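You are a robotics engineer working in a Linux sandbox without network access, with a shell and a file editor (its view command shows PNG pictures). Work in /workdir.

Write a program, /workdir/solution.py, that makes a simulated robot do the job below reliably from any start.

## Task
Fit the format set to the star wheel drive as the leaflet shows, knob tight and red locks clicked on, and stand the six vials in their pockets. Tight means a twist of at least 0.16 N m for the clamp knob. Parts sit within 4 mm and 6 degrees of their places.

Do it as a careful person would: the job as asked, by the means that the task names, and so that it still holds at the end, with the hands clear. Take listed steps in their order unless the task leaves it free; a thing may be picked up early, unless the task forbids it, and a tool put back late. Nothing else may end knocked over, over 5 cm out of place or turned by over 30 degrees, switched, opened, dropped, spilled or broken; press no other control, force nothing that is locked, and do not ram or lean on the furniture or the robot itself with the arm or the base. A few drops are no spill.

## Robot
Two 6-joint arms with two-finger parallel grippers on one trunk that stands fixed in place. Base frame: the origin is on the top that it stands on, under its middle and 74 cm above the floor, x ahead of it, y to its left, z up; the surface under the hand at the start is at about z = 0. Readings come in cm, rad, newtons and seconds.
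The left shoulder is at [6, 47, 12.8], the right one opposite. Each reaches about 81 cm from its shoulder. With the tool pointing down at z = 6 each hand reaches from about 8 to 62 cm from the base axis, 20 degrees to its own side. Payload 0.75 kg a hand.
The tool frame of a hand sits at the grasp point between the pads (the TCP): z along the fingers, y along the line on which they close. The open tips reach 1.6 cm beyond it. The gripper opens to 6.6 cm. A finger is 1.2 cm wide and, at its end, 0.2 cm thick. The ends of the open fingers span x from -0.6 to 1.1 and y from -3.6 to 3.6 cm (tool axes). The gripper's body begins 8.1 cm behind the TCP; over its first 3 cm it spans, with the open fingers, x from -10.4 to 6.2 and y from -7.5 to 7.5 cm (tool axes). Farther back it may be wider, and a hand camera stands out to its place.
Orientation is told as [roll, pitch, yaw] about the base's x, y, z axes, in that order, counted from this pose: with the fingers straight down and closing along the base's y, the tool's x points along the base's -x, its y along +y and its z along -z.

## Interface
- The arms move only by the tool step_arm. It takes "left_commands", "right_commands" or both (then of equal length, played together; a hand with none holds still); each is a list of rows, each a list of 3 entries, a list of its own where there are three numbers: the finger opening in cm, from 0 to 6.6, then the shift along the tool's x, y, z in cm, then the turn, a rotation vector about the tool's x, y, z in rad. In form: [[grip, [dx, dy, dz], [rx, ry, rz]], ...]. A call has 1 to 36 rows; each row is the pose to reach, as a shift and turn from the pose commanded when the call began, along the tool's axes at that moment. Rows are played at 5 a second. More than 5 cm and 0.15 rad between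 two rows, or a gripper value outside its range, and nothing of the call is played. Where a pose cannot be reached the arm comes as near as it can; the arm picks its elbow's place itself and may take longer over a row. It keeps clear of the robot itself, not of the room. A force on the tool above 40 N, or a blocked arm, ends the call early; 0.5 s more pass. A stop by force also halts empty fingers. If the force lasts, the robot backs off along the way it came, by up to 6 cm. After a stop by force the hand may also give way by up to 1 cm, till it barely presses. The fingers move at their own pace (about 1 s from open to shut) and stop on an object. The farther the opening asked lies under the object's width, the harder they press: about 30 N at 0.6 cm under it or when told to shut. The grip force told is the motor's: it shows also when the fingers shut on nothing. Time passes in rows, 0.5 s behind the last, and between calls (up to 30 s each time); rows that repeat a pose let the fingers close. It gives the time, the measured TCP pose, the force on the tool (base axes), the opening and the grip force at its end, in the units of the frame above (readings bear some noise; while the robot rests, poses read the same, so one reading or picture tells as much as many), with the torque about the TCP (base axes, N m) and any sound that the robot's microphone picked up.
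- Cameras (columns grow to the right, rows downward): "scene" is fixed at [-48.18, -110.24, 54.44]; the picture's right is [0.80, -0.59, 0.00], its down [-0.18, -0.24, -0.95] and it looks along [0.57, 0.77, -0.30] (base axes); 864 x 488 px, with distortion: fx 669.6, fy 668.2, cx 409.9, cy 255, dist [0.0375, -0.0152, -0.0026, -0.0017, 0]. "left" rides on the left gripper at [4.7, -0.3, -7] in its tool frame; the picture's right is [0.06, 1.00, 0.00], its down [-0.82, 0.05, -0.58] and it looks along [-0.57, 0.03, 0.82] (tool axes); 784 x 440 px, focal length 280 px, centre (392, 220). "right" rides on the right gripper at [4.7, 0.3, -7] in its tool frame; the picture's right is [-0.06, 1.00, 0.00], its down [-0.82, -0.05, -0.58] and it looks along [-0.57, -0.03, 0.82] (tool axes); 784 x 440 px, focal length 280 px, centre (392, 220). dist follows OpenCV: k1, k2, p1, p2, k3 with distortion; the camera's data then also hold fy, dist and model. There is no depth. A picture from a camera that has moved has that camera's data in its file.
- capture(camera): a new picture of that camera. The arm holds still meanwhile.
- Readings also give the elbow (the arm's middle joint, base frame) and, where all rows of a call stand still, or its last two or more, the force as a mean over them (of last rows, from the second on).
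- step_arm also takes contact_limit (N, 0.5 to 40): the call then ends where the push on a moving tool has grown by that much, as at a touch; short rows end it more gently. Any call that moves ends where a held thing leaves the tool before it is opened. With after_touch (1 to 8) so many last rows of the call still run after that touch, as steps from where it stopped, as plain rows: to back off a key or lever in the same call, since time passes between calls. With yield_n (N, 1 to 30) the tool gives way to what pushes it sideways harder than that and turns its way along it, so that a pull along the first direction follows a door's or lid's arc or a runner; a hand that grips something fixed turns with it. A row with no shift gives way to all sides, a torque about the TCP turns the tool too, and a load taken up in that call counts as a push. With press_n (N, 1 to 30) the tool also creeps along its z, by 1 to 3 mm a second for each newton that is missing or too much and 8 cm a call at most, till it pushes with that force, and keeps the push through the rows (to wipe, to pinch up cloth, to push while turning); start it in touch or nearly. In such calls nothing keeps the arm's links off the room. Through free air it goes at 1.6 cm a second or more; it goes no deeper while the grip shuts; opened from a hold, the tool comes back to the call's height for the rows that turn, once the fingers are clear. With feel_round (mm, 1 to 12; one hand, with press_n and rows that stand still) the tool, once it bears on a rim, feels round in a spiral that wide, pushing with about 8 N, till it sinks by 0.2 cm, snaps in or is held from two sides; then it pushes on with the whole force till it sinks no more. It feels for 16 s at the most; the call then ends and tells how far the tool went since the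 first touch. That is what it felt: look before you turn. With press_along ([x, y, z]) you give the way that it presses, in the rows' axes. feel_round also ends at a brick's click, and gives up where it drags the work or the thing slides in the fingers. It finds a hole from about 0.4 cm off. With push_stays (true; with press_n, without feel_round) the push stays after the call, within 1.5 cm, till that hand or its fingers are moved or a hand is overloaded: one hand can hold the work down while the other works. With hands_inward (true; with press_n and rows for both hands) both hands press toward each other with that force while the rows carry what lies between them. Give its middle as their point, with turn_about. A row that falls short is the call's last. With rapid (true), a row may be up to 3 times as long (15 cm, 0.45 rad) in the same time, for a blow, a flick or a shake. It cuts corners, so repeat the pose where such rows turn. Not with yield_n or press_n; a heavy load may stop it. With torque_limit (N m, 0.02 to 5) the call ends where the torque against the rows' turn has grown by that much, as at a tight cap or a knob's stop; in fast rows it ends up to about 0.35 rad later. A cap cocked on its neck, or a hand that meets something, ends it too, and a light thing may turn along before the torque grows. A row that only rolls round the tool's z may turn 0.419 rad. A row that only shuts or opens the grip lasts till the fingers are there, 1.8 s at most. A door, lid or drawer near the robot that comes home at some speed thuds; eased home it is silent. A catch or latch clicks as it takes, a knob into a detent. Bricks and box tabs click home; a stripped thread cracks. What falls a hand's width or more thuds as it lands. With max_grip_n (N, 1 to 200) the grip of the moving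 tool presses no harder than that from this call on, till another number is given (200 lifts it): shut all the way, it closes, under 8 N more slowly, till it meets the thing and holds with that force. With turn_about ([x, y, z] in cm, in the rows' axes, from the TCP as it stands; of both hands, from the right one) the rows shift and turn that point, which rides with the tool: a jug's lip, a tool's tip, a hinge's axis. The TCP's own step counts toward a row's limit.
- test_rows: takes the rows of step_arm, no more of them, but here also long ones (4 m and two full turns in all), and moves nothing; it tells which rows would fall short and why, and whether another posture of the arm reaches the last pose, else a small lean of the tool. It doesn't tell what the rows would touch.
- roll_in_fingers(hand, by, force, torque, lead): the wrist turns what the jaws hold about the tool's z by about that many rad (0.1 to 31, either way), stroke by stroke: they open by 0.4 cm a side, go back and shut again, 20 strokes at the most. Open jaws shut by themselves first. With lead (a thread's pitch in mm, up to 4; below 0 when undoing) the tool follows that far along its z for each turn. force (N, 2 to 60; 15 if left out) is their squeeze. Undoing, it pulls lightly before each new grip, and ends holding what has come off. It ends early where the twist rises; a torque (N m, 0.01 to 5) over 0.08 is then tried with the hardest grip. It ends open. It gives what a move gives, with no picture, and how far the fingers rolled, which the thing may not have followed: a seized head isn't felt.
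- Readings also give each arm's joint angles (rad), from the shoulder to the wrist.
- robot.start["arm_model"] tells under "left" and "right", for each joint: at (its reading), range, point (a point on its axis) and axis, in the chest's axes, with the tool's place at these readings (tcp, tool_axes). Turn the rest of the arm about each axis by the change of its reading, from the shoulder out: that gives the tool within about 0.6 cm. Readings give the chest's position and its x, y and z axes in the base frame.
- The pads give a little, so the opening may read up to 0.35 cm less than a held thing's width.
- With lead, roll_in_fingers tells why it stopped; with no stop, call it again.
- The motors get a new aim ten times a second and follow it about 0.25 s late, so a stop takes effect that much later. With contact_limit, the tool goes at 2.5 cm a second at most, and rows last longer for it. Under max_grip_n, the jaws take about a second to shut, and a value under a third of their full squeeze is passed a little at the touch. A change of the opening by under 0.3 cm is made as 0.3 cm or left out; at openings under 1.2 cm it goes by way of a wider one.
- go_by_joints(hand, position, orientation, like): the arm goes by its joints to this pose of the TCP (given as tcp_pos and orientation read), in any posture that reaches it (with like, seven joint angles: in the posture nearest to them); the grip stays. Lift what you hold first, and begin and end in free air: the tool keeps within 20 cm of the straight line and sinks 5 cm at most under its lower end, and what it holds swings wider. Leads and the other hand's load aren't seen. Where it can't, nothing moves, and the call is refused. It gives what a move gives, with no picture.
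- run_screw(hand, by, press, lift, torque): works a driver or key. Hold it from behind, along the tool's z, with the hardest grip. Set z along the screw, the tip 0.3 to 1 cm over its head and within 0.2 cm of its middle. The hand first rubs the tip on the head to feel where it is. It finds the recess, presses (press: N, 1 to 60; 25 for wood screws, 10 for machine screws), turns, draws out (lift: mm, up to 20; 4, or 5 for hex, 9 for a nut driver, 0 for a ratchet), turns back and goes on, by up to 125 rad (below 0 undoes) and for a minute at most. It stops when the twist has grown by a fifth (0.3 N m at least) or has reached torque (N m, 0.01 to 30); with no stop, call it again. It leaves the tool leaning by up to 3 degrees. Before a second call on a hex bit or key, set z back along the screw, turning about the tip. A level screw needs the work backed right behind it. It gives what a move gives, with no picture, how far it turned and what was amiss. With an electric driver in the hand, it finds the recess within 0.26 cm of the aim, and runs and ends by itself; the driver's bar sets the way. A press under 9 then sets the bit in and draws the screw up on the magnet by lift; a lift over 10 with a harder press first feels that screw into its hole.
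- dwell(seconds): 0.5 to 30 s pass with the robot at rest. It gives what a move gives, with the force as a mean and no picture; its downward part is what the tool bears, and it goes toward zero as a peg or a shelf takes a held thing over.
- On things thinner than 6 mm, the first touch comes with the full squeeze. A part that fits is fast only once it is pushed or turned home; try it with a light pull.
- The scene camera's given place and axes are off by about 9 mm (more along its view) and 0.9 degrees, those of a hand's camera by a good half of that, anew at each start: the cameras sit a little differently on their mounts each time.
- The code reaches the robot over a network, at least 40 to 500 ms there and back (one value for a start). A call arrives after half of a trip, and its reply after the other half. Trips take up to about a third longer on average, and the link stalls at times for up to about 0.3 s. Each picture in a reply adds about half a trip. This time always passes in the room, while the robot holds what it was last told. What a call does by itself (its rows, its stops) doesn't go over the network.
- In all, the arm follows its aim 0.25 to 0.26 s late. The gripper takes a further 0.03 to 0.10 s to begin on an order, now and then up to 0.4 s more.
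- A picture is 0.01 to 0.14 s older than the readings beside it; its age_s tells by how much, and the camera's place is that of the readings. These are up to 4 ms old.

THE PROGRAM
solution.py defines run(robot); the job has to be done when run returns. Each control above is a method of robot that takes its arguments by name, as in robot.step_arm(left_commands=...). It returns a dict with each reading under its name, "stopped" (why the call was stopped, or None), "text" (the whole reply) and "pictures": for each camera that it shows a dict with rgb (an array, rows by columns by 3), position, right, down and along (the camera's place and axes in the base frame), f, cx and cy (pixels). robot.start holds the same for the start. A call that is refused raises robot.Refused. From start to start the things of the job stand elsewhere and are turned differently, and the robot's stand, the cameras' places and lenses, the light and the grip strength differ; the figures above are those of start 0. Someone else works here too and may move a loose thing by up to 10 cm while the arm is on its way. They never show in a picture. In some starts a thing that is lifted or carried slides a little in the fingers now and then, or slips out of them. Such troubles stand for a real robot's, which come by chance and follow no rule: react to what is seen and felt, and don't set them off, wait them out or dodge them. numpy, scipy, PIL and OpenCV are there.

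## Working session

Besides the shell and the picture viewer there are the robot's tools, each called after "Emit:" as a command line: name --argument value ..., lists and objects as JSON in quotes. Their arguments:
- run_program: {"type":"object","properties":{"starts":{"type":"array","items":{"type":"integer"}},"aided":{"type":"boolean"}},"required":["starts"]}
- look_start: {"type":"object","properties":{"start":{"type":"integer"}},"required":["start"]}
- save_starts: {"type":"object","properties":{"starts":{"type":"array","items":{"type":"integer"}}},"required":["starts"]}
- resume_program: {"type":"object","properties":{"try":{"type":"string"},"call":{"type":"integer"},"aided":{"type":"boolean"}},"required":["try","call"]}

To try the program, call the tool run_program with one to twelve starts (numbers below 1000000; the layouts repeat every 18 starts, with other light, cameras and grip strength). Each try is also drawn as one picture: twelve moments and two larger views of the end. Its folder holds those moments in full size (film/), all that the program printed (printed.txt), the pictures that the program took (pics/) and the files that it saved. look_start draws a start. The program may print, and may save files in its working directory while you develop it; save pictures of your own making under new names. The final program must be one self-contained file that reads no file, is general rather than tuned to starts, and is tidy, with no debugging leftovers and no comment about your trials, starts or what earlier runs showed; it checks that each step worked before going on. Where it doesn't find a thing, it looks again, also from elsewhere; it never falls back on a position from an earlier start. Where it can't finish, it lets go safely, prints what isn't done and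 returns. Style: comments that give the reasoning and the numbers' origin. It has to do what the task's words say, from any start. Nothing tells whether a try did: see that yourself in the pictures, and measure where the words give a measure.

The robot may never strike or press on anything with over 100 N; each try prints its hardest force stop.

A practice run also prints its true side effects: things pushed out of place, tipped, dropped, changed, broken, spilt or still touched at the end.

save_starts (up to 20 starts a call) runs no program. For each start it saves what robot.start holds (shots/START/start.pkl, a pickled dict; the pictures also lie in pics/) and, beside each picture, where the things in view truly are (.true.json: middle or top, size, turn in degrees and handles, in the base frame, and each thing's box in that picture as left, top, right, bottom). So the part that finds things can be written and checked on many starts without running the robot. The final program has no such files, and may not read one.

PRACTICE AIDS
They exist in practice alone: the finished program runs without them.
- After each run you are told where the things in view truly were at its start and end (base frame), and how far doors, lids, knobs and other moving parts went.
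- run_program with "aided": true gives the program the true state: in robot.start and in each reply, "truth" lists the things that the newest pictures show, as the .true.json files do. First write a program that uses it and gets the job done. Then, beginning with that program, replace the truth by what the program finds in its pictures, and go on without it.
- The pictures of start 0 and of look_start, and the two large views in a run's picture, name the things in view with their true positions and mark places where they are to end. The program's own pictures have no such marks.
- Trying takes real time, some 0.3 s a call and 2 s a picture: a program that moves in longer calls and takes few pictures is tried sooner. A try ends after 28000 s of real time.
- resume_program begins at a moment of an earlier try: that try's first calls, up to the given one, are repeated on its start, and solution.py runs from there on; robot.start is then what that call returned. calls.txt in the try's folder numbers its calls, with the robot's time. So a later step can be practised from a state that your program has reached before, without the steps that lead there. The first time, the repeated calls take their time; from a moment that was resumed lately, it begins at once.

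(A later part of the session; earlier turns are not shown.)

```bash
cd /workdir && sed -n 1700,2100p solution.py
```

```text
        boards = [fit for view in views for fit in scan(view, bench, BOARD)]
        if boards:
            bench.board = max(boards, key=lambda fit: fit.quality ** 3 * fit.count).X
        for kind in KINDS:
            update(bench, views, kind)

    def search(self, kind):
        """Looks for the lost parts of a kind: near where they were, then farther and farther off."""
        views, spots = [], self.lookout.spots
        for radius, most in ((5, 1), (13, 2), (13, 2), (30, 5), (200, 14)):
            lost = [t for t in self.bench.loose(kind) if t.lost]
            if lost:
                near = [norm(spots - t.X[:3, 3], axis=1) < radius + t.X[2, 3] for t in lost if t.X is not None]
                if near or radius > 100:
                    new = self.look_at(np.any(near, 0) if radius < 100 else np.ones(len(spots), bool), most, views)
                    update(self.bench, new, kind)
                    views += new
        # A part must be somewhere: if it has been sought in vain before, the likeliest sighting gets a close look.
        if any(t.lost and t.sought for t in self.bench.loose(kind)):
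            update(self.bench, views, kind, LIKELY)
        for thing in self.bench.loose(kind):
            thing.sought = thing.lost


# ---------------------------------------------------------------- the job

TIGHT = 0.26         # N m over the free run: the 0.16 that is asked, and the 0.1 that the wrist's friction may hide
TIPPED = 0.26        # rad; a part that leans more in the fingers can't be in its seat, and is taken anew
VIAL_TOP = 8.6       # the hand looks for a part from over the highest loose thing, a standing vial


class Job(Cell):
    def __init__(self, robot):
        super().__init__(robot)
        self.seats = []

    # -- handling a part

    def take(self, move, least):
        """Looks at the part from close by, and shuts the fingers on it if it is still where the plan has it.

        least is the score that it must have in that picture.
        """
        arm, thing, planned = move.arm, move.thing, move.thing.X
        self.travel(arm, stand_off(arm, self.bench.bodies(), planned @ move.grasp, VIAL_TOP), opening=OPEN)
        view = arm.look()
        update(self.bench, [view], thing.kind, least)
        if thing.kind is not VIAL:
            # Only a vial is tall enough to be knocked over, should it have been moved into the hand's way.
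            update(self.bench, [view], VIAL)
        step, T = gap(thing.X, planned), thing.X @ move.grasp
        if thing.lost or norm(step[:3]) > 1.5 or norm(step[3:]) > 0.3:
            raise Trouble('it is not where it was')
        if clearances(self.bench.bodies(without=thing), T, hand_points(move.opening)).min() < -0.3:
            raise Trouble('something is in the way now')
        arm.set_grip(move.opening)
        if arm.is_barred([withdrawn(T, 2), T, withdrawn(T, 4), lifted(withdrawn(T, 4), 6)]):
            arm.barred.append(T)
            raise Trouble("the robot's own body is in the way")
        # A long move may end 6 mm off. So the fingertips halt just over the part, and a short one goes on from there.
        hover = apply(thing.X, thing.kind.skin)[:, 2].max() + 0.8 - apply(T, UP * FINGER_TIP)[2]
        self.travel(arm, withdrawn(T, hover))
        if self.seen_at(arm.look(), thing, 0.3) is None:
            thing.lost = True
            raise Trouble('it is no longer under the hand')
        arm.move(T, 0.8)
        if arm.tool[2, 3] > T[2, 3] + 0.8:
            thing.lost = True
            raise Trouble('the fingers met something')
        arm.width = move.width
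        if arm.set_grip(0)['stopped'] or not arm.grips:
            arm.set_grip(move.opening)
            thing.lost = True
            raise Trouble('the fingers missed it')
        # The fingers draw the part to their middle.
        arm.load, arm.hold = thing, pose([0, -(inv(arm.tool) @ T)[1, 3], 0]) @ inv(arm.tool) @ thing.X

    def check_hold(self, arm):
        """Measures how the part sits in the fingers; it may have slid, or turned about the pads."""
        kind, view = arm.load.kind, arm.look()
        if not arm.grips:
            raise Trouble('it has slipped out of the fingers')
        pad = pose([0.3, 0, FINGER_TIP - kind.depth])
        spins = np.linspace(-0.12, 0.12, 5) * (4 if kind is KNOB else 1) if kind.period else [0]
        guesses = [view.tool @ arm.hold]
        # A vial is long enough to be levered right round, and then shows another side.
        for middle in (0, -1, 1) if kind is VIAL else (0,):
            turned = [pad @ pose(R=ry(pitch)) @ inv(pad) @ arm.hold @ pose(R=rz(spin))
                      for pitch in middle + np.arange(-0.5, 0.51, 0.1) for spin in spins]
            poses = [view.tool @ pose([x, 0, z]) @ H
                     for x in np.arange(-1, 1.1, 0.2) for z in np.arange(-0.8, 1.3, 0.2) for H in turned]
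            guesses += list(best_places(view, kind.model, poses, 3, 5))
        screens = self.bench.screens(without=arm.load)
        fits = [Fit([view], kind.model, X, [0.2, 0.1, 0.2, 0.02, 0.1, 0.03], screens, axes=view.tool[:3, :3])
                for X in guesses]
        # As a rule it hasn't moved, so another place has to fit clearly better.
        fit = max(fits, key=lambda fit: fit.quality + 0.04 * (fit is fits[0]))
        if fit.quality < 0.35:
            raise Trouble('it is not to be seen in the fingers')
        arm.hold = inv(view.tool) @ fit.X
        return view

    def back_off(self, arm):
        self.travel(arm, stand_off(arm, self.bench.bodies(), arm.tool, SAFE_HEIGHT), rise=3.5)

    def let_go(self, arm, X, opening):
        """Leaves the part at X, and backs off to where the camera sees it."""
        arm.set_grip(opening)
        arm.load.X, arm.load = X, None
        self.back_off(arm)
        arm.set_grip(OPEN)

    def put_down(self, arm, X):
        """Sets the part down at X with a light touch."""
        # A guide that is held off its middle stays low, so that its far end can't swing down far.
        height = 1.5 if norm(inv(arm.hold)[:2, 3]) > 3 else 3
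        self.travel(arm, withdrawn(X @ inv(arm.hold), height), rise=height + 1)
        with contextlib.suppress(Trouble):
            self.check_hold(arm)
        if not arm.grips:
            raise Trouble('it has slipped out of the fingers')
        arm.move(withdrawn(X @ inv(arm.hold), 1), 1.5)
        arm.sink(lifted(X, -0.3) @ inv(arm.hold), 0.5)
        self.let_go(arm, X, min(arm.width + 1.1, OPEN))

    def free_hand(self):
        """After trouble: puts back what the hand still holds, or notes where it fell, and lifts the hand."""
        arm = self.out
        if arm.load and arm.grips:
            for X in Planner(self.arms, self.bench, arm.load).spare_places(arm):
                with contextlib.suppress(Trouble):
                    return self.put_down(arm, X)
                if not (arm.load and arm.grips):
                    break
            else:
                raise Trouble('there is no place to set it down')
        if arm.load:
            arm.load.X, arm.load.lost = lifted(arm.held, -arm.load.kind.lowest(arm.held)[2]), True
            arm.load = None
        if arm.grip == 0:
            arm.set_grip(min(arm.opening + 1.1, OPEN))
        if apply(arm.tool, UP * FINGER_TIP)[2] < VIAL_TOP - 1:
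            self.back_off(arm)

    # -- fitting a part

    def aim(self, view, seat, goal):
        """The goal, set right by what this very picture shows of the plate.

        A vial goes by the upper wheel instead, as the wheels have 3 degrees of play on the shaft.
        """
        arm, drive, wheel = view.arm, self.bench.drive, self.seats[2].thing if seat.kind is VIAL else None
        model, X = (WHEEL.model, wheel.X) if wheel else (PLATE, drive)
        screens = [(t.kind.solid, t.X) for t in self.bench.things if t.fitted and t is not wheel]
        fit = Fit([view], model, X, [0.1, 0.1, 0.03, 0.002, 0.002, 0.03 if wheel else 0.004],
                  screens + [(seat.kind.solid, view.tool @ arm.hold)], spreads=(5, 4, 3, 2, 1.5, 1))
        if fit.quality < 0.5:
            return goal
        turn = wrap(heading(fit.X[:3, 0]) - heading(drive[:3, 0]), pi / 4)
        return pose([*fit.X[:2, 3], 0], rz(turn)) @ pose(-drive[:3, 3]) @ goal

    def descend(self, arm, seat, goal):
        """Lowers the part a cm at a time, so that it never presses with much over 5 N; where it catches, it is rubbed in."""
        twist = 0.02 * (seat.kind in (WHEEL, GUIDE))
        bottom = goal[2, 3] + {LOCK: 0.1, VIAL: -0.2}.get(seat.kind, -0.4)     # a lock only touches its catch
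        while arm.grips and not self.is_astray(arm, seat):
            before = arm.held[2, 3]
            aim = max(min(before - 1, seat.mouth - 0.6), bottom)
            arm.sink(lifted(goal, aim - goal[2, 3]) @ inv(arm.hold), 0.4)
            caught = min(before, seat.mouth) - 0.3
            for reach, rows in ((0.2, 18), (0.35, 36)):
                if arm.held[2, 3] > caught and not self.is_down(arm, seat) and not self.is_astray(arm, seat):
                    arm.rub(goal, reach, rows, twist)
                    # The hand sinks just as well when the part tips over between the pads.
                    self.check_hold(arm)
            if arm.held[2, 3] > caught or aim == bottom and self.is_down(arm, seat):
                return

    @staticmethod
    def is_astray(arm, seat, lean=0.09):
        """Whether the part leans by more than the soft wrist accounts for, or has slid off beside its pin.

        A vial has no pin, and is so long that the hand may stand a cm off while its foot is in the pocket.
        """
        return lean_of(arm.held) > lean or seat.kind is not VIAL and norm(gap(arm.held, seat.X)[:2]) > 0.75

    def is_down(self, arm, seat):
        """Heights are good to 0.25 cm. A lock stops 0.5 cm short until it is pressed, and the knob enters by only 0.5."""
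        return (arm.held[2, 3] < seat.X[2, 3] + {LOCK: 0.9, KNOB: 0.3}.get(seat.kind, 0.5)
                and not self.is_astray(arm, seat, TIPPED))

    def insert(self, arm, seat, goal):
        """Brings the held part down into its seat. Where it stays up, it is lifted, measured and aimed anew."""
        def over(height):
            return lifted(goal, height - goal[2, 3]) @ inv(arm.hold)

        entered = norm(gap(arm.held, goal)[:2]) < 0.4 and arm.held[2, 3] < seat.mouth - 0.3
        for attempt in range(3):
            if attempt:
                arm.relax()
                arm.move(lifted(arm.tool, seat.top + 1.5 - arm.held[2, 3]), 1.5)
            elif not entered:
                self.travel(arm, over(seat.top + 1.5), rise=4)
            if attempt or not entered:
                aimed = self.aim(self.check_hold(arm), seat, goal)
                within_reach = arm.reaches(over(goal[2, 3]), 59) and arm.stretch(over(seat.top + 0.8)) < LONGEST
                if lean_of(arm.held) > TIPPED or not within_reach:
                    raise Trouble('it has turned too far in the fingers')
                if seat.top > seat.mouth or norm(gap(arm.held, goal)[:2]) > 0.5:
                    arm.move(lifted(aimed, seat.top + 0.8 - goal[2, 3]) @ inv(arm.hold), 1.5)
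                arm.move(lifted(aimed, seat.mouth + 0.4 - goal[2, 3]) @ inv(arm.hold), 1.5)
            arm.heard = ''
            self.descend(arm, seat, goal if entered and not attempt else aimed)
            # The arm's height alone doesn't tell, as the part may have been pushed up between the fingers.
            self.check_hold(arm)
            if self.is_down(arm, seat):
                return
        arm.relax()
        arm.move(lifted(arm.tool, seat.top + 1.5 - arm.held[2, 3]), 1.5)
        raise Trouble("it doesn't go in")

    def click(self, arm, seat, goal):
        """Presses a lock home, with 2 N more at each step; it takes about 10.

        A click that falls between two calls isn't heard. So without one, the lock is drawn off and put on anew.
        """
        for attempt in range(3):
            if attempt:
                arm.relax()
                arm.move(lifted(arm.tool, 3), 1.0)
                self.insert(arm, seat, goal)
            upright = pose(arm.held[:3, 3], spun_like(goal, arm.held)[:3, :3])
            for force in range(4, 21, 2):
                if 'snap' in arm.heard or arm.glide(arm.bearing_down(upright, force), rest=2)['stopped']:
                    break
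            if 'snap' in arm.heard:
                return True
        return False

    def true_up(self, arm, seat, goal):
        """On its way down a vial may push the wheels round in their play, by 3.5 mm, and the other vials with them.

        This pulls them back. As each vial has 1.5 mm of play in its pocket, this one first goes to the other side.
        """
        off = gap(self.aim(arm.look(), seat, goal), goal)[:2]
        if norm(off) > 0.17:
            arm.move(pose([*off * -min(0.25 / norm(off), 1), 0.1]) @ goal @ inv(arm.hold), 0.4)
        for _ in range(4):
            if norm(gap(arm.held, goal)[:2]) > 0.15:
                arm.move(lifted(goal, 0.1) @ inv(arm.hold), 0.4)

    @staticmethod
    def screw(move, X):
        """Turns the knob at X on, stroke by stroke, until the twist says that it is tight.

        Six turns lie between the thread's start and the washer. The fingers go back by whole sixths of a
        turn, so that they meet the lobes alike each time.
        """
        arm, free = move.arm, []
        # The wrist turns only about the tool's own axis, so a knob that has slid in the fingers is taken anew.
        centred = norm(apply(arm.hold, [[0, 0, 0], [0, 0, KNOB.height]])[:, :2], axis=1).max() < 0.25
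        for stroke in range(14):
            if stroke or not centred or arm.q[5] > 1.0:
                arm.set_grip(move.opening)
                arm.roll(-pi / 3 * ((arm.q[5] + 2.98) // (pi / 3)), 0.4)
                T = spun_like(X, arm.tool @ inv(move.grasp)) @ move.grasp
                if norm(gap(arm.tool, T)[:3]) > 0.25:
                    arm.move(T, 0.5)
                arm.set_grip(0)
                if not arm.grips:
                    break
            begin = arm.q[5]
            stopped = arm.roll(2.3 - begin, 0.25, torque_limit=0.12)['stopped']
            if not stopped:
                free.append(arm.twist)
            # A stop by torque springs back, so the last bit goes in small steps that don't stop.
            running = np.median(free) if free else 0.1
            for step in range(20):
                if arm.q[5] > 2.9 or not (stopped and step < 5 or arm.twist > running + 0.05):
                    break
                arm.roll(0.06, 0.06)
                if arm.twist > running + TIGHT:
                    return True
            X = lifted(X, max(-KNOB_PITCH * (arm.q[5] - begin) / (2 * pi), KNOB_HOME - X[2, 3]))
        return False

    def fit(self, move, seat):
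        """Brings the part that the hand has taken into its seat, makes it fast, lets go and checks that it sits."""
        arm, thing, goal, fast = move.arm, move.thing, move.goal, True
        self.insert(arm, seat, goal)
        if seat.kind is LOCK:
            fast = self.click(arm, seat, goal)
        if seat.kind is VIAL:
            self.true_up(arm, seat, goal)
        if seat.kind is KNOB:
            # From now on the knob hangs on its thread and must not be lifted.
            thing.X, arm.load = lifted(spun_like(goal, arm.held), min(arm.held[2, 3] - KNOB_START, 0)), None
            fast = self.screw(move, thing.X)
            arm.load, goal = thing, lifted(goal, KNOB_HOME - KNOB_START)
        self.let_go(arm, goal, move.opening)
        X = self.seen_at(arm.look(), thing)
        thing.lost = X is None
        if thing.lost:
            raise Trouble('it is not in its seat')
        # The task allows 4 mm and 6 degrees.
        thing.X, step = X, gap(X, goal)
        if norm(step[:2]) > 0.33 or abs(step[2]) > 0.4 or lean_of(X) > 0.1:
            raise Trouble("it doesn't sit as it should")
        if not fast:
            raise Trouble("it isn't fast")
        # Only the turn about its axis is free; the rest is known better from the seat.
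        thing.X, thing.fitted, seat.thing = spun_like(goal, X), True, thing

    def seen_at(self, view, thing, least=0.4):
        """A part's pose as the picture shows it, or None if it isn't about where it was left."""
        kind, screens = thing.kind, self.bench.screens(without=thing)
        spins = np.arange(0, pi / 3, 0.15) if kind is KNOB else [0]
        fit = max((Fit([view], kind.model, thing.X @ pose(R=rz(spin)), [0.1, 0.1, 0.15, 0.015, 0.015, 0.05], screens)
                   for spin in spins), key=lambda fit: fit.quality * (fit.count > 20))
        return fit.X if fit.quality > least else None

    # -- the order of things

    def next_move(self, seat, whim):
        """The next move toward filling a seat, and whether it is the last one."""
        def aside(thing, shunned=()):
            own_seat = next(s for s in self.seats if s.kind is thing.kind and not s.thing)
            return Planner(self.arms, self.bench, thing, whim, shunned).stopover(own_seat)

        loose = [t for t in self.bench.loose() if not t.lost]
        in_the_way = [t for t in loose if self.bench.in_the_way(t)]
        move = cheapest(aside(t) for t in in_the_way if t.kind is not seat.kind)
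        if move:
            return move, False
        things = [t for t in in_the_way if t.kind is seat.kind] or [t for t in loose if t.kind is seat.kind]
        if not things:
            raise Trouble('it is not to be found')
        direct = cheapest(Planner(self.arms, self.bench, t, whim).to_seat(seat) for t in things)
        if direct and direct.cost < 10 + 2 * whim:
            return direct, True
        # Setting a part down on the way costs time, but both moves may then be easy ones.
        move = cheapest(aside(t) for t in things)
        if direct and (not move or direct.cost < move.cost + 3):
            return direct, True
        # Where the fingers can't get at a part, a neighbour makes room.
        neighbours = [t for t in loose if t not in things and min(norm(t.middle - u.middle) for u in things) < HAND_SPAN]
        neighbours.sort(key=lambda t: min(norm(t.middle - u.middle) for u in things))
        move = move or next(filter(None, (aside(t, things) for t in neighbours)), None)
        if not move:
            # It may have been seen wrongly, so it is sought anew.
            for thing in things:
                thing.lost = True
            raise Trouble('no hand can get at it')
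        return move, False

    def fill(self, seat):
        """Fits a part into the seat, by way of as many stopovers and new tries as it takes, within reason."""
        troubles = 0
        for _ in range(20):
            try:
                self.free_hand()
                for kind in KINDS:
                    # A lost part of another kind is sought once, as it may now stand in the way.
                    if any(t.lost and (kind is seat.kind or not t.sought) for t in self.bench.loose(kind)):
                        self.search(kind)
                move, last = self.next_move(seat, troubles // 2 * 2)
                self.take(move, SURE if troubles < 2 else LIKELY)
                if last:
                    return self.fit(move, seat)
                self.put_down(move.arm, move.goal)
            except Trouble as trouble:
                print(f'{seat.kind.name}: {trouble}')
                troubles += 1
                if troubles == 10:
                    break
        raise Trouble(f'the {seat.kind.name} could not be fitted')

    def do(self):
        self.survey()
        self.seats = seats_on(self.bench.drive)
        for seat in self.seats:
            self.fill(seat)

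    def finish(self):
        """Empties the hand, takes it to its rest and tells what is left undone."""
        if self.out:
            for step in (self.free_hand, self.free_hand, lambda: self.travel(self.out, self.rest_pose(self.out), opening=OPEN)):
                with contextlib.suppress(Trouble):
                    step()
        left = [seat.kind.name for seat in self.seats if not seat.thing] if self.seats else ['everything']
        print('not done: ' + ', '.join(left) if left else 'the format set is fitted')


def run(robot):
    job = Job(robot)
    try:
        job.do()
    except (Trouble, robot.Refused, ValueError) as trouble:
        print(f'giving up: {trouble}')
    job.finish()
```

```bash
cd /workdir; cp solution.py dev/old/solution_ba7cbe09.py; grep -n -i -E "truth|pickle|open\(|debug|start [0-9]|run [0-9]|trial" solution.py
```

```text
(no output)
```

Emit:
run_program --starts '[314,315,316,317,318,319,320,321,322,323]'

```text
start 314: the program ran to its end; ended at 1074 s after 621 calls; force stops 0; side effects: none; picture: runs/039_start314/film.png
truly, at the start (base frame, cm): star wheel middle [12.5, 15.1, 1.1], turned -118.0 degrees; star wheel middle [42.2, 23.5, 1.1], turned -110.0 degrees; curved guide middle [33.0, -18.7, 0.7], turned -90.0 degrees; curved guide middle [36.9, -25.9, 0.7], turned -91.0 degrees; test vial middle [29.8, -33.4, 3.9], turned -36.0 degrees; test vial middle [36.0, -38.0, 3.9], turned -85.0 degrees; test vial middle [7.9, -18.3, 3.9], turned -68.0 degrees; test vial middle [33.0, -47.1, 3.9], turned -92.0 degrees; test vial middle [59.2, -27.6, 3.9], turned -121.0 degrees; test vial middle [44.9, -40.6, 3.9], turned -159.0 degrees; clamp knob middle [19.2, 36.5, 1.6], turned 165.0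 degrees; quick lock middle [16.0, -11.5, 1.1], turned 124.0 degrees; quick lock middle [45.8, -7.6, 1.1], turned -178.0 degrees; quick lock middle [13.6, -6.2, 1.1], turned 107.0 degrees; leaflet middle [59.4, 1.0, 13.3], turned -90.0 degrees; hub board middle [36.1, 38.4, 0.9], turned -89.0 degrees
truly, at the end (base frame, cm): thick steel washer middle [33.0, 1.0, 6.8], turned -57.0 degrees; star wheel middle [33.0, 1.0, 5.3], turned -91.0 degrees; star wheel middle [33.0, 1.1, 3.1], turned -90.0 degrees; curved guide middle [33.0, -6.6, 3.5], turned -90.0 degrees; curved guide middle [33.0, 8.6, 3.5], turned 90.0 degrees; test vial middle [28.5, 5.6, 5.1], turned 25.0 degrees; test vial middle [37.6, -3.4, 5.1], turned -11.0 degrees; test vial middle [33.1, 7.4, 5.1], turned -24.0 degrees; test vial middle [33.0, -5.3, 5.1], turned -54.0 degrees; test vial middle [28.5, -3.5, 5.1], turned -108.0 degrees; test vial middle [37.5, 5.5, 5.1], turned -172.0 degrees; clamp knob middle [33.0, 1.0, 8.9], turned 126.0 degrees; quick lock middle [27.2, -6.4, 5.3], turned 110.0 degrees; quick lock middle [38.8, 8.4, 5.3], turned -139.0 degrees; quick lock middle [27.2, 8.4, 5.3], turned 123.0 degrees; quick lock middle [38.8, -6.4, 5.3], turned -37.0 degrees
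the format set is fitted

start 315: the program ran to its end; ended at 1132 s after 621 calls; force stops 0; side effects: none; picture: runs/039_start315/film.png
truly, at the start (base frame, cm): bronze thrust ring middle [63.2, 27.8, 0.4], turned 78.0 degrees; thick steel washer middle [31.6, 42.8, 0.4], turned 91.0 degrees; star wheel middle [19.4, 16.5, 1.1], turned 176.0 degrees; star wheel middle [47.2, 18.5, 1.1], turned -110.0 degrees; curved guide middle [61.2, -42.4, 0.7], turned 155.0 degrees; curved guide middle [23.3, -42.6, 0.7], turned 122.0 degrees; test vial middle [27.6, -21.4, 3.9], turned -39.0 degrees; test vial middle [23.2, -8.7, 3.9], turned -124.0 degrees; test vial middle [47.2, -21.1, 3.9], turned 120.0 degrees; test vial middle [38.4, -31.0, 3.9], turned 177.0 degrees; test vial middle [34.8, -24.2, 3.9], turned 108.0 degrees; test vial middle [40.7, -46.3, 3.9], turned 150.0 degrees; clamp knob middle [32.9, 35.6, 2.8], turned 11.0 degrees; quick lock middle [25.6, -2.8, 1.1], turned 59.0 degrees; quick lock middle [22.9, -15.1, 1.1], turned 133.0 degrees; quick lock middle [49.6, -3.0, 1.1], turned 113.0 degrees
truly, at the end (base frame, cm): thick steel washer middle [38.0, -3.9, 6.8], turned 120.0 degrees; star wheel middle [38.0, -4.0, 5.3], turned 89.0 degrees; star wheel middle [38.0, -4.0, 3.1], turned -91.0 degrees; curved guide middle [38.0, -11.5, 3.5], turned -90.0 degrees; curved guide middle [38.0, 3.7, 3.5], turned 90.0 degrees; test vial middle [33.5, 0.5, 5.1], turned 39.0 degrees; test vial middle [38.1, 2.4, 5.1], turned -117.0 degrees; test vial middle [42.8, 0.6, 5.1], turned 165.0 degrees; test vial middle [37.9, -10.4, 5.1], turned -164.0 degrees; test vial middle [42.5, -8.5, 5.1], turned 170.0 degrees; test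 vial middle [33.5, -8.3, 5.1], turned 161.0 degrees; clamp knob middle [38.0, -4.0, 8.9], turned 28.0 degrees; quick lock middle [32.2, 3.4, 5.3], turned 92.0 degrees; quick lock middle [32.2, -11.4, 5.3], turned 101.0 degrees; quick lock middle [43.8, 3.4, 5.3], turned 159.0 degrees; quick lock middle [43.8, -11.4, 5.3], turned -145.0 degrees
the format set is fitted

start 316: the program ran to its end; ended at 1125 s after 643 calls; force stops 0; side effects: none; picture: runs/039_start316/film.png
truly, at the start (base frame, cm): bronze thrust ring middle [21.0, 42.1, 0.4], turned -12.0 degrees; thick steel washer middle [30.5, 53.4, 0.4], turned -69.0 degrees; star wheel middle [26.6, 26.9, 1.1], turned -138.0 degrees; star wheel middle [47.2, 28.5, 1.1], turned -110.0 degrees; curved guide middle [38.6, -32.5, 0.7], turned 105.0 degrees; curved guide middle [36.0, -16.9, 0.7], turned -86.0 degrees; test vial middle [25.0, -41.2, 3.9], turned 3.0 degrees; test vial middle [24.1, -3.6, 3.9], turned -26.0 degrees; test vial middle [50.6, -20.5, 3.9], turned -54.0 degrees; test vial middle [65.0, -27.0, 3.9], turned 7.0 degrees; test vial middle [18.6, -18.9, 3.9], turned 21.0 degrees; clamp knob middle [35.7, 8.6, 2.8], turned -149.0 degrees; quick lock middle [48.8, -4.5, 1.1], turned -45.0 degrees; quick lock middle [22.4, 1.7, 1.1], turned -92.0 degrees; quick lock middle [50.0, 13.1, 1.1], turned -50.0 degrees; quick lock middle [47.9, -9.6, 1.1], turned -19.0 degrees
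truly, at the end (base frame, cm): thick steel washer middle [38.0, 6.1, 6.8], turned -83.0 degrees; star wheel middle [38.0, 6.0, 5.3], turned 179.0 degrees; star wheel middle [38.0, 6.0, 3.1], turned -91.0 degrees; curved guide middle [38.1, -1.6, 3.5], turned -90.0 degrees; curved guide middle [38.1, 13.6, 3.5], turned 90.0 degrees; test vial middle [33.6, 10.8, 5.1], turned 53.0 degrees; test vial middle [42.8, 10.5, 5.1], turned -55.0 degrees; test vial middle [38.2, 12.5, 5.1], turned -31.0 degrees; test vial middle [42.6, 1.4, 5.1], turned -26.0 degrees; test vial middle [33.5, 1.6, 5.1], turned 19.0 degrees; test vial middle [37.9, -0.3, 5.1], turned 16.0 degrees; clamp knob middle [38.0, 6.0, 8.9], turned -175.0 degrees; quick lock middle [43.8, -1.4, 5.3], turned -8.0 degrees; quick lock middle [32.2, 13.4, 5.3], turned -65.0 degrees; quick lock middle [43.8, 13.4, 5.3], turned 13.0 degrees; quick lock middle [32.2, -1.4, 5.3], turned 23.0 degrees
bronze ring: it is no longer under the hand
the format set is fitted

start 317: the program ran to its end; ended at 1149 s after 652 calls; force stops 0; side effects: none; picture: runs/039_start317/film.png
truly, at the start (base frame, cm): bronze thrust ring middle [43.3, 41.7, 0.4], turned -95.0 degrees; thick steel washer middle [24.3, 34.4, 0.4], turned 69.0 degrees; star wheel middle [28.2, 17.5, 1.1], turned 0.0 degrees; star wheel middle [47.2, 18.5, 1.1], turned -110.0 degrees; curved guide middle [30.2, -32.6, 0.7], turned -170.0 degrees; curved guide middle [56.0, -47.1, 0.7], turned -153.0 degrees; test vial middle [57.3, -33.0, 3.9], turned 87.0 degrees; test vial middle [19.5, -27.8, 3.9], turned -109.0 degrees; test vial middle [49.0, -10.3, 3.9], turned -108.0 degrees; test vial middle [39.9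, -34.3, 3.9], turned -82.0 degrees; test vial middle [35.8, -48.0, 3.9], turned -91.0 degrees; test vial middle [19.4, -47.9, 3.9], turned 81.0 degrees; clamp knob middle [17.8, 16.2, 1.6], turned 100.0 degrees; quick lock middle [15.0, 6.8, 1.1], turned -130.0 degrees; quick lock middle [24.0, -16.5, 1.1], turned 165.0 degrees; quick lock middle [23.4, -8.6, 1.1], turned -77.0 degrees
truly, at the end (base frame, cm): thick steel washer middle [38.1, -4.0, 6.8], turned -37.0 degrees; star wheel middle [38.0, -4.0, 5.3], turned -89.0 degrees; star wheel middle [38.0, -4.0, 3.1], turned -179.0 degrees; curved guide middle [38.0, 3.6, 3.5], turned 91.0 degrees; curved guide middle [38.0, -11.5, 3.5], turned -90.0 degrees; test vial middle [38.0, -10.3, 5.1], turned 144.0 degrees; test vial middle [38.0, 2.4, 5.1], turned -105.0 degrees; test vial middle [42.6, 0.7, 5.1], turned -105.0 degrees; test vial middle [33.5, 0.6, 5.1], turned 27.0 degrees; test vial middle [42.5, -8.5, 5.1], turned -1.0 degrees; test vial middle [33.5, -8.6, 5.1], turned -66.0 degrees; clamp knob middle [38.0, -4.0, 8.9], turned 129.0 degrees; quick lock middle [32.2, 3.4, 5.3], turned -114.0 degrees; quick lock middle [32.2, -11.4, 5.3], turned 160.0 degrees; quick lock middle [43.8, 3.4, 5.3], turned -41.0 degrees; quick lock middle [43.8, -11.4, 5.3], turned 11.0 degrees
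star wheel: it is no longer under the hand
the format set is fitted

start 318: the program ran to its end; ended at 1307 s after 632 calls; force stops 0; side effects: none; picture: runs/039_start318/film.png
truly, at the start (base frame, cm): bronze thrust ring middle [35.5, 44.7, 0.4], turned -103.0 degrees; thick steel washer middle [17.4, 2.7, 0.4], turned -172.0 degrees; star wheel middle [22.2, 22.6, 1.1], turned 10.0 degrees; star wheel middle [47.2, 18.5, 1.1], turned -110.0 degrees; curved guide middle [39.4, -22.3, 0.7], turned -96.0 degrees; curved guide middle [38.8, -33.8, 0.7], turned -76.0 degrees; test vial middle [52.7, -44.5, 3.9], turned -56.0 degrees; test vial middle [38.0, -43.3, 3.9], turned -137.0 degrees; test vial middle [14.4, -8.0, 3.9], turned -18.0 degrees; test vial middle [64.3, -32.7, 3.9], turned -36.0 degrees; test vial middle [20.1, -39.8, 3.9], turned -61.0 degrees; test vial middle [51.2, -14.5, 3.9], turned -142.0 degrees; clamp knob middle [30.0, 35.8, 1.8], turned -123.0 degrees; quick lock middle [26.3, 10.4, 1.1], turned -104.0 degrees; quick lock middle [22.3, -28.0, 1.1], turned -57.0 degrees; quick lock middle [23.8, -16.0, 1.1], turned 164.0 degrees
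truly, at the end (base frame, cm): thick steel washer middle [38.0, -3.9, 6.8], turned -168.0 degrees; star wheel middle [38.0, -4.0, 5.3], turned 90.0 degrees; star wheel middle [38.0, -4.0, 3.1], turned -180.0 degrees; curved guide middle [38.0, 3.6, 3.5], turned 90.0 degrees; curved guide middle [38.1, -11.6, 3.5], turned -90.0 degrees; test vial middle [42.7, -8.5, 5.1], turned 33.0 degrees; test vial middle [38.1, -10.4, 5.1], turned -119.0 degrees; test vial middle [37.9, 2.4, 5.1], turned 38.0 degrees; test vial middle [33.5, -8.4, 5.1], turned -39.0 degrees; test vial middle [33.3, 0.6, 5.1], turned 61.0 degrees; test vial middle [42.5, 0.7, 5.1], turned -126.0 degrees; clamp knob middle [38.0, -4.0, 8.9], turned 5.0 degrees; quick lock middle [43.8, 3.4, 5.3], turned -33.0 degrees; quick lock middle [43.8, -11.4, 5.3], turned -102.0 degrees; quick lock middle [32.2, -11.4, 5.3], turned 163.0 degrees; quick lock middle [32.2, 3.4, 5.3], turned -164.0 degrees
knob: the robot's own body is in the way
the format set is fitted

start 319: the program ran to its end; ended at 1198 s after 686 calls; force stops 0; side effects: none; picture: runs/039_start319/film.png
truly, at the start (base frame, cm): bronze thrust ring middle [64.1, 24.9, 0.4], turned 139.0 degrees; thick steel washer middle [17.6, 23.6, 0.4], turned -83.0 degrees; star wheel middle [30.5, 18.5, 1.1], turned -78.0 degrees; star wheel middle [47.2, 18.5, 1.1], turned -110.0 degrees; curved guide middle [10.9, -12.2, 0.7], turned -18.0 degrees; curved guide middle [40.8, -30.8, 0.7], turned -85.0 degrees; test vial middle [42.5, -38.3, 3.9], turned 111.0 degrees; test vial middle [42.8, -21.4, 3.9], turned -87.0 degrees; test vial middle [30.7, -51.0, 3.9], turned 161.0 degrees; test vial middle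 [42.2, -44.9, 3.9], turned 0.0 degrees; test vial middle [20.1, -36.4, 3.9], turned 24.0 degrees; test vial middle [43.9, -51.1, 3.9], turned -79.0 degrees; clamp knob middle [50.0, 37.2, 2.8], turned -16.0 degrees; quick lock middle [51.1, 1.6, 1.1], turned 178.0 degrees; quick lock middle [20.9, 2.8, 1.1], turned 30.0 degrees; quick lock middle [14.7, 14.9, 1.1], turned 70.0 degrees
truly, at the end (base frame, cm): thick steel washer middle [38.1, -4.0, 6.8], turned -171.0 degrees; star wheel middle [38.0, -4.0, 5.3], turned 0.0 degrees; star wheel middle [38.0, -4.0, 3.1], turned 180.0 degrees; curved guide middle [38.0, 3.6, 3.5], turned 90.0 degrees; curved guide middle [38.0, -11.6, 3.5], turned -90.0 degrees; test vial middle [33.5, 0.5, 5.1], turned -157.0 degrees; test vial middle [42.7, 0.6, 5.1], turned -119.0 degrees; test vial middle [42.6, -8.6, 5.1], turned -112.0 degrees; test vial middle [38.0, -10.3, 5.1], turned 50.0 degrees; test vial middle [38.0, 2.4, 5.1], turned 58.0 degrees; test vial middle [33.6, -8.5, 5.1], turned -45.0 degrees; clamp knob middle [38.0, -4.0, 8.9], turned -55.0 degrees; quick lock middle [43.8, 3.4, 5.3], turned -144.0 degrees; quick lock middle [32.2, 3.4, 5.3], turned 44.0 degrees; quick lock middle [43.8, -11.4, 5.3], turned -6.0 degrees; quick lock middle [32.2, -11.4, 5.3], turned 107.0 degrees
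bronze ring: it is no longer under the hand
star wheel: it has turned too far in the fingers
the format set is fitted

start 320: the program ran to its end; ended at 1257 s after 650 calls; force stops 0; side effects: none; picture: runs/039_start320/film.png
truly, at the start (base frame, cm): bronze thrust ring middle [40.5, 47.8, 0.4], turned 21.0 degrees; thick steel washer middle [32.0, 47.5, 0.4], turned -53.0 degrees; star wheel middle [14.7, 15.6, 1.1], turned -102.0 degrees; star wheel middle [42.2, 23.5, 1.1], turned -110.0 degrees; curved guide middle [36.3, -17.6, 0.7], turned -91.0 degrees; curved guide middle [33.0, -25.2, 0.7], turned -90.0 degrees; test vial middle [37.1, -46.2, 3.9], turned 68.0 degrees; test vial middle [58.3, -39.1, 3.9], turned 23.0 degrees; test vial middle [47.6, -25.4, 3.9], turned -154.0 degrees; test vial middle [23.3, -32.0, 3.9], turned 134.0 degrees; test vial middle [43.8, -32.9, 3.9], turned 24.0 degrees; test vial middle [60.2, -31.4, 3.9], turned 28.0 degrees; clamp knob middle [21.0, 35.3, 1.6], turned 162.0 degrees; quick lock middle [45.9, 11.1, 1.1], turned -146.0 degrees; quick lock middle [1.9, -7.3, 1.1], turned -64.0 degrees; quick lock middle [2.7, -25.7, 1.1], turned -143.0 degrees
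truly, at the end (base frame, cm): thick steel washer middle [33.0, 1.0, 6.8], turned -53.0 degrees; star wheel middle [33.0, 1.0, 5.3], turned -90.0 degrees; star wheel middle [33.0, 1.0, 3.1], turned -91.0 degrees; curved guide middle [33.0, 8.6, 3.5], turned 90.0 degrees; curved guide middle [33.0, -6.6, 3.5], turned -89.0 degrees; test vial middle [33.0, -5.3, 5.1], turned 73.0 degrees; test vial middle [37.7, 5.6, 5.1], turned 27.0 degrees; test vial middle [28.6, 5.5, 5.1], turned -126.0 degrees; test vial middle [37.5, -3.5, 5.1], turned 145.0 degrees; test vial middle [33.1, 7.3, 5.1], turned 69.0 degrees; test vial middle [28.4, -3.4, 5.1], turned 60.0 degrees; clamp knob middle [33.0, 1.0, 8.9], turned 9.0 degrees; quick lock middle [38.8, 8.4, 5.3], turned 4.0 degrees; quick lock middle [38.8, -6.4, 5.3], turned -80.0 degrees; quick lock middle [27.2, -6.4, 5.3], turned 166.0 degrees; quick lock middle [27.2, 8.4, 5.3], turned -56.0 degrees
guide: it is no longer under the hand
the format set is fitted

start 321: the program ran to its end; ended at 1229 s after 620 calls; force stops 0; side effects: none; picture: runs/039_start321/film.png
truly, at the start (base frame, cm): bronze thrust ring middle [43.2, 43.9, 1.4], turned -164.0 degrees; thick steel washer middle [32.4, -2.5, 1.6], turned -4.0 degrees; star wheel middle [24.5, 25.3, 1.1], turned 88.0 degrees; star wheel middle [41.5, 25.7, 1.1], turned -112.0 degrees; curved guide middle [27.8, -14.8, 0.7], turned -98.0 degrees; curved guide middle [36.3, -28.9, 0.7], turned -70.0 degrees; test vial middle [46.1, -17.7, 3.9], turned -73.0 degrees; test vial middle [20.6, -34.9, 3.9], turned -168.0 degrees; test vial middle [40.0, -39.2, 3.9], turned -11.0 degrees; test vial middle [17.0, -23.8, 3.9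], turned 136.0 degrees; test vial middle [56.4, -27.6, 3.9], turned -160.0 degrees; test vial middle [49.9, -37.6, 3.9], turned -26.0 degrees; clamp knob middle [19.8, 38.7, 1.6], turned 100.0 degrees; quick lock middle [12.6, -9.4, 1.1], turned 70.0 degrees; quick lock middle [14.0, 25.6, 1.1], turned -27.0 degrees; quick lock middle [14.3, -0.3, 1.1], turned -169.0 degrees
truly, at the end (base frame, cm): thick steel washer middle [33.0, 1.0, 6.8], turned 7.0 degrees; star wheel middle [33.0, 1.0, 5.3], turned 91.0 degrees; star wheel middle [33.0, 1.0, 3.1], turned -180.0 degrees; curved guide middle [33.0, 8.6, 3.5], turned 90.0 degrees; curved guide middle [33.0, -6.6, 3.5], turned -89.0 degrees; test vial middle [37.5, 5.6, 5.1], turned -88.0 degrees; test vial middle [28.4, 5.5, 5.1], turned -109.0 degrees; test vial middle [33.0, -5.4, 5.1], turned 20.0 degrees; test vial middle [32.9, 7.4, 5.1], turned 171.0 degrees; test vial middle [28.6, -3.5, 5.1], turned -146.0 degrees; test vial middle [37.6, -3.4, 5.1], turned 67.0 degrees; clamp knob middle [33.0, 1.0, 8.9], turned 68.0 degrees; quick lock middle [27.2, -6.4, 5.3], turned 57.0 degrees; quick lock middle [38.8, 8.4, 5.3], turned 14.0 degrees; quick lock middle [27.2, 8.4, 5.3], turned 180.0 degrees; quick lock middle [38.8, -6.4, 5.3], turned -86.0 degrees
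star wheel: it is not where it was
the format set is fitted

start 322: the program ran to its end; ended at 1374 s after 660 calls; force stops 0; side effects: none; picture: runs/039_start322/film.png
truly, at the start (base frame, cm): bronze thrust ring middle [48.3, 44.1, 0.4], turned 26.0 degrees; thick steel washer middle [58.3, 37.9, 0.4], turned 39.0 degrees; star wheel middle [17.3, 24.5, 1.1], turned -80.0 degrees; star wheel middle [45.1, 19.6, 1.1], turned -179.0 degrees; curved guide middle [29.5, -43.0, 0.7], turned -99.0 degrees; curved guide middle [40.1, -32.2, 0.7], turned -82.0 degrees; test vial middle [63.6, -30.5, 3.9], turned -114.0 degrees; test vial middle [37.4, -51.1, 3.9], turned -109.0 degrees; test vial middle [59.1, -49.9, 3.9], turned 36.0 degrees; test vial middle [18.2, -19.2, 3.9], turned 23.0 degrees; test vial middle [52.4, -53.5, 3.9], turned 173.0 degrees; test vial middle [44.4, -44.6, 3.9], turned 178.0 degrees; clamp knob middle [34.2, 20.8, 1.6], turned -89.0 degrees; quick lock middle [11.6, -1.2, 1.1], turned 126.0 degrees; quick lock middle [14.5, -14.2, 1.1], turned -18.0 degrees; quick lock middle [24.0, -20.1, 1.1], turned 120.0 degrees
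truly, at the end (base frame, cm): thick steel washer middle [38.0, -4.0, 6.8], turned -38.0 degrees; star wheel middle [38.0, -4.0, 5.3], turned -1.0 degrees; star wheel middle [38.0, -4.0, 3.1], turned 179.0 degrees; curved guide middle [38.0, -11.6, 3.5], turned -89.0 degrees; curved guide middle [38.0, 3.7, 3.5], turned 90.0 degrees; test vial middle [33.5, -8.5, 5.1], turned -86.0 degrees; test vial middle [38.0, -10.5, 5.1], turned -60.0 degrees; test vial middle [42.6, 0.5, 5.1], turned 79.0 degrees; test vial middle [38.0, 2.6, 5.1], turned 72.0 degrees; test vial middle [42.6, -8.6, 5.1], turned -85.0 degrees; test vial middle [33.4, 0.6, 5.1], turned -30.0 degrees; clamp knob middle [38.0, -4.0, 8.9], turned -115.0 degrees; quick lock middle [43.8, -11.4, 5.3], turned 73.0 degrees; quick lock middle [32.2, -11.4, 5.3], turned -67.0 degrees; quick lock middle [32.2, 3.4, 5.3], turned 29.0 degrees; quick lock middle [43.8, 3.4, 5.3], turned 70.0 degrees
bronze ring: it has turned too far in the fingers
star wheel: it has turned too far in the fingers
the format set is fitted

start 323: the program ran to its end; ended at 1209 s after 645 calls; force stops 1, the hardest at 40 N; side effects: none; picture: runs/039_start323/film.png
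truly, at the start (base frame, cm): bronze thrust ring middle [39.2, -0.4, 1.6], turned -162.0 degrees; thick steel washer middle [34.3, 44.0, 0.4], turned 145.0 degrees; star wheel middle [30.5, 18.5, 1.1], turned -78.0 degrees; star wheel middle [47.2, 18.5, 1.1], turned -110.0 degrees; curved guide middle [22.5, -42.9, 0.7], turned -9.0 degrees; curved guide middle [43.9, -28.6, 0.7], turned -88.0 degrees; test vial middle [46.1, -18.4, 3.9], turned -127.0 degrees; test vial middle [32.6, -42.1, 3.9], turned -37.0 degrees; test vial middle [40.3, -19.3, 3.9], turned -126.0 degrees; test vial middle [47.1, -48.7, 3.9], turned 35.0 degrees; test vial middle [40.4, -42.8, 3.9], turned 48.0 degrees; clamp knob middle [44.9, 38.7, 1.6], turned 16.0 degrees; quick lock middle [8.5, 7.7, 1.1], turned 165.0 degrees; quick lock middle [8.7, -11.8, 1.1], turned -83.0 degrees; quick lock middle [24.3, -20.7, 1.1], turned -33.0 degrees; quick lock middle [51.4, -6.8, 1.1], turned -168.0 degrees
truly, at the end (base frame, cm): thick steel washer middle [38.0, -3.9, 6.8], turned 175.0 degrees; star wheel middle [38.0, -4.0, 5.3], turned 0.0 degrees; star wheel middle [38.0, -3.9, 3.1], turned -90.0 degrees; curved guide middle [38.1, -11.6, 3.5], turned -90.0 degrees; curved guide middle [38.0, 3.6, 3.5], turned 89.0 degrees; test vial middle [42.6, 0.6, 5.1], turned -101.0 degrees; test vial middle [38.0, 2.6, 5.1], turned 146.0 degrees; test vial middle [33.6, -8.4, 5.1], turned -46.0 degrees; test vial middle [33.3, 0.7, 5.1], turned -39.0 degrees; test vial middle [38.1, -10.3, 5.1], turned 96.0 degrees; test vial middle [42.7, -8.4, 5.1], turned 138.0 degrees; clamp knob middle [38.0, -4.0, 8.9], turned -131.0 degrees; quick lock middle [43.8, -11.4, 5.3], turned 115.0 degrees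; quick lock middle [32.2, -11.4, 5.3], turned -22.0 degrees; quick lock middle [32.2, 3.4, 5.3], turned -110.0 degrees; quick lock middle [43.8, 3.4, 5.3], turned -146.0 degrees
the format set is fitted
```

```bash
cd /workdir; ls runs/039_start323; cat runs/039_start323/printed.txt | cut -c1-200 | head; for s in 314 315 316 317 318 319 320 321 322 323; do echo == $s; grep -n -i -E "stopped|heard|thud|snap|crack|pop" runs/039_start$s/calls.txt | cut -c1-200 | head -12; done; head -5 runs/039_start323/calls.txt | cut -c1-200
```

```text
calls.txt
film
film.png
pics
printed.txt
solution.py
the format set is fitted
== 314
== 315
== 316
== 317
== 318
== 319
== 320
== 321
== 322
== 323
1 4.0 s step_arm
2 7.7 s step_arm
3 12.6 s step_arm
4 12.9 s capture
5 16.6 s step_arm
```

View /workdir/runs/039_start323/film.png

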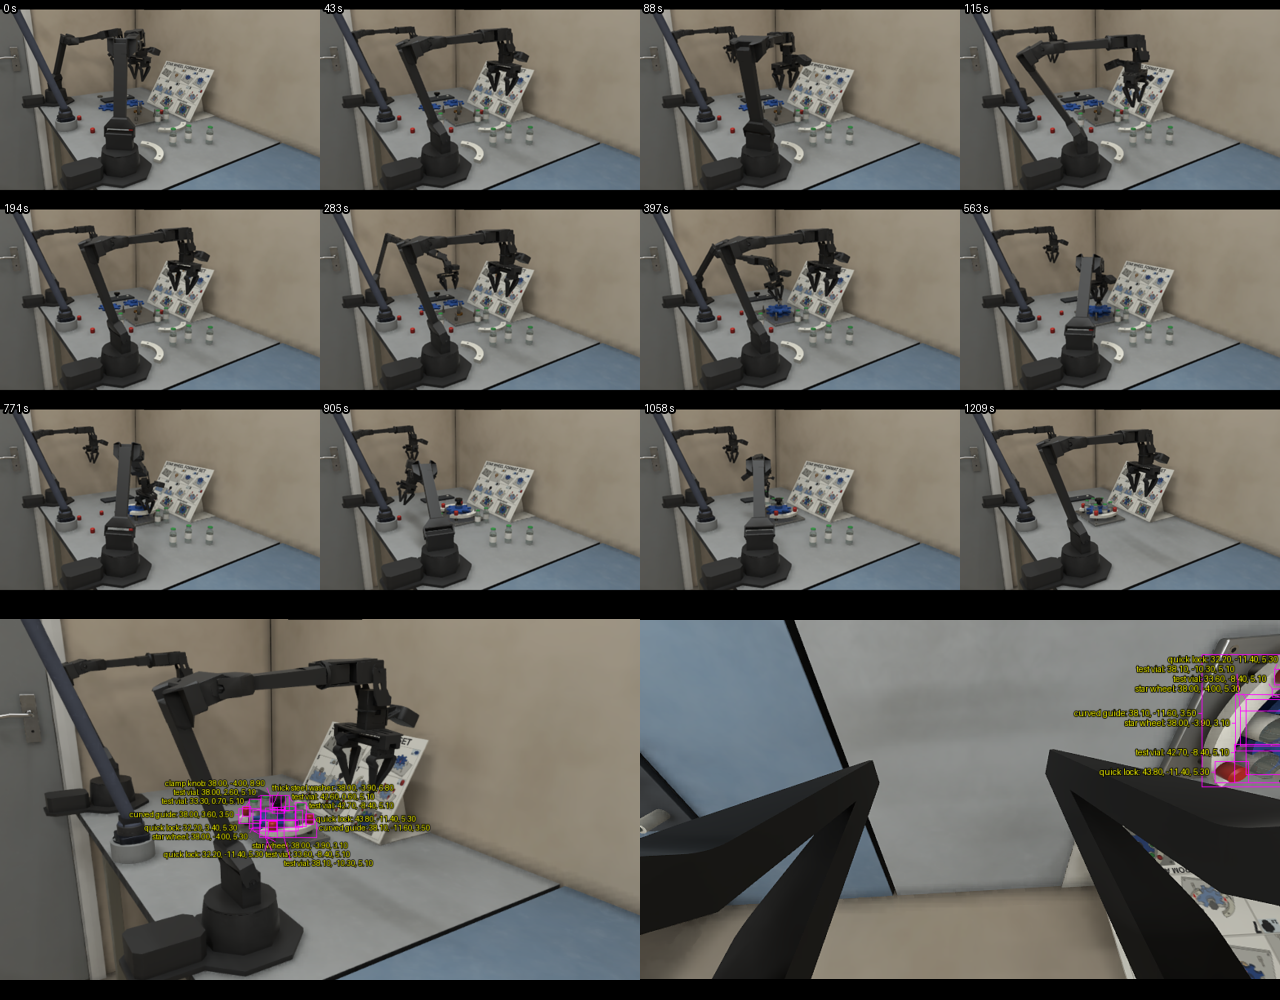

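```bash
cd /workdir/dev && cat > chk39.py <<'E'
import numpy as np
D={314:((33,1),[(28.5,5.6),(37.6,-3.4),(33.1,7.4),(33,-5.3),(28.5,-3.5),(37.5,5.5)]),
315:((38,-4),[(33.5,.5),(38.1,2.4),(42.8,.6),(37.9,-10.4),(42.5,-8.5),(33.5,-8.3)]),
316:((38,6),[(33.6,10.8),(42.8,10.5),(38.2,12.5),(42.6,1.4),(33.5,1.6),(37.9,-.3)]),
317:((38,-4),[(38,-10.3),(38,2.4),(42.6,.7),(33.5,.6),(42.5,-8.5),(33.5,-8.6)]),
318:((38,-4),[(42.7,-8.5),(38.1,-10.4),(37.9,2.4),(33.5,-8.4),(33.3,.6),(42.5,.7)]),
319:((38,-4),[(33.5,.5),(42.7,.6),(42.6,-8.6),(38,-10.3),(38,2.4),(33.6,-8.5)]),
320:((33,1),[(33,-5.3),(37.7,5.6),(28.6,5.5),(37.5,-3.5),(33.1,7.3),(28.4,-3.4)]),
321:((33,1),[(37.5,5.6),(28.4,5.5),(33,-5.4),(32.9,7.4),(28.6,-3.5),(37.6,-3.4)]),
322:((38,-4),[(33.5,-8.5),(38,-10.5),(42.6,.5),(38,2.6),(42.6,-8.6),(33.4,.6)]),
323:((38,-4),[(42.6,.6),(38,2.6),(33.6,-8.4),(33.3,.7),(38.1,-10.3),(42.7,-8.4)])}
P=np.array([(4.53,4.53),(-4.53,4.53),(4.53,-4.53),(-4.53,-4.53),(0,6.41),(0,-6.41)])
for s,(c,v) in D.items():
    d=np.linalg.norm(np.array(v)[:,None]-c-P,axis=2)
    print(s,sorted(d.argmin(1).tolist()),np.round(d.min(1)*10,1))
E
python3 chk39.py
python3 - <<'E'
import glob,cv2,numpy as np
ims=[]
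for s in range(314,324):
    f=sorted(glob.glob(f'/workdir/runs/039_start{s}/pics/*.png'))[-1]
    im=cv2.imread(f); im=cv2.resize(im[0:330,120:660],(405,248)); cv2.putText(im,str(s),(5,20),0,0.7,(0,255,255),2); ims.append(im)
ims+= [np.zeros_like(ims[0])]*2
cv2.imwrite('/workdir/dev/last39.png',np.vstack([np.hstack(ims[i:i+3]) for i in range(0,12,3)]))
E
```

```text
314 [0, 1, 2, 3, 4, 5] [0.8 1.5 1.  1.1 0.4 0.4]
315 [0, 1, 2, 3, 4, 5] [0.4 1.  2.8 1.  0.4 2.3]
316 [0, 1, 2, 3, 4, 5] [3.  2.7 2.2 1.  1.3 1.5]
317 [0, 1, 2, 3, 4, 5] [1.1 0.1 1.8 0.8 0.4 0.8]
318 [0, 1, 2, 3, 4, 5] [1.7 1.  1.  1.3 1.8 1.7]
319 [0, 1, 2, 3, 4, 5] [0.4 1.8 1.  1.1 0.1 1.3]
320 [0, 1, 2, 3, 4, 5] [1.1 1.8 1.3 0.4 1.5 1.5]
321 [0, 1, 2, 3, 4, 5] [0.8 0.8 0.1 1.  1.3 1.5]
322 [0, 1, 2, 3, 4, 5] [0.4 0.9 0.8 1.9 1.  1. ]
323 [0, 1, 2, 3, 4, 5] [1.  1.9 1.8 2.4 1.5 2.1]
```

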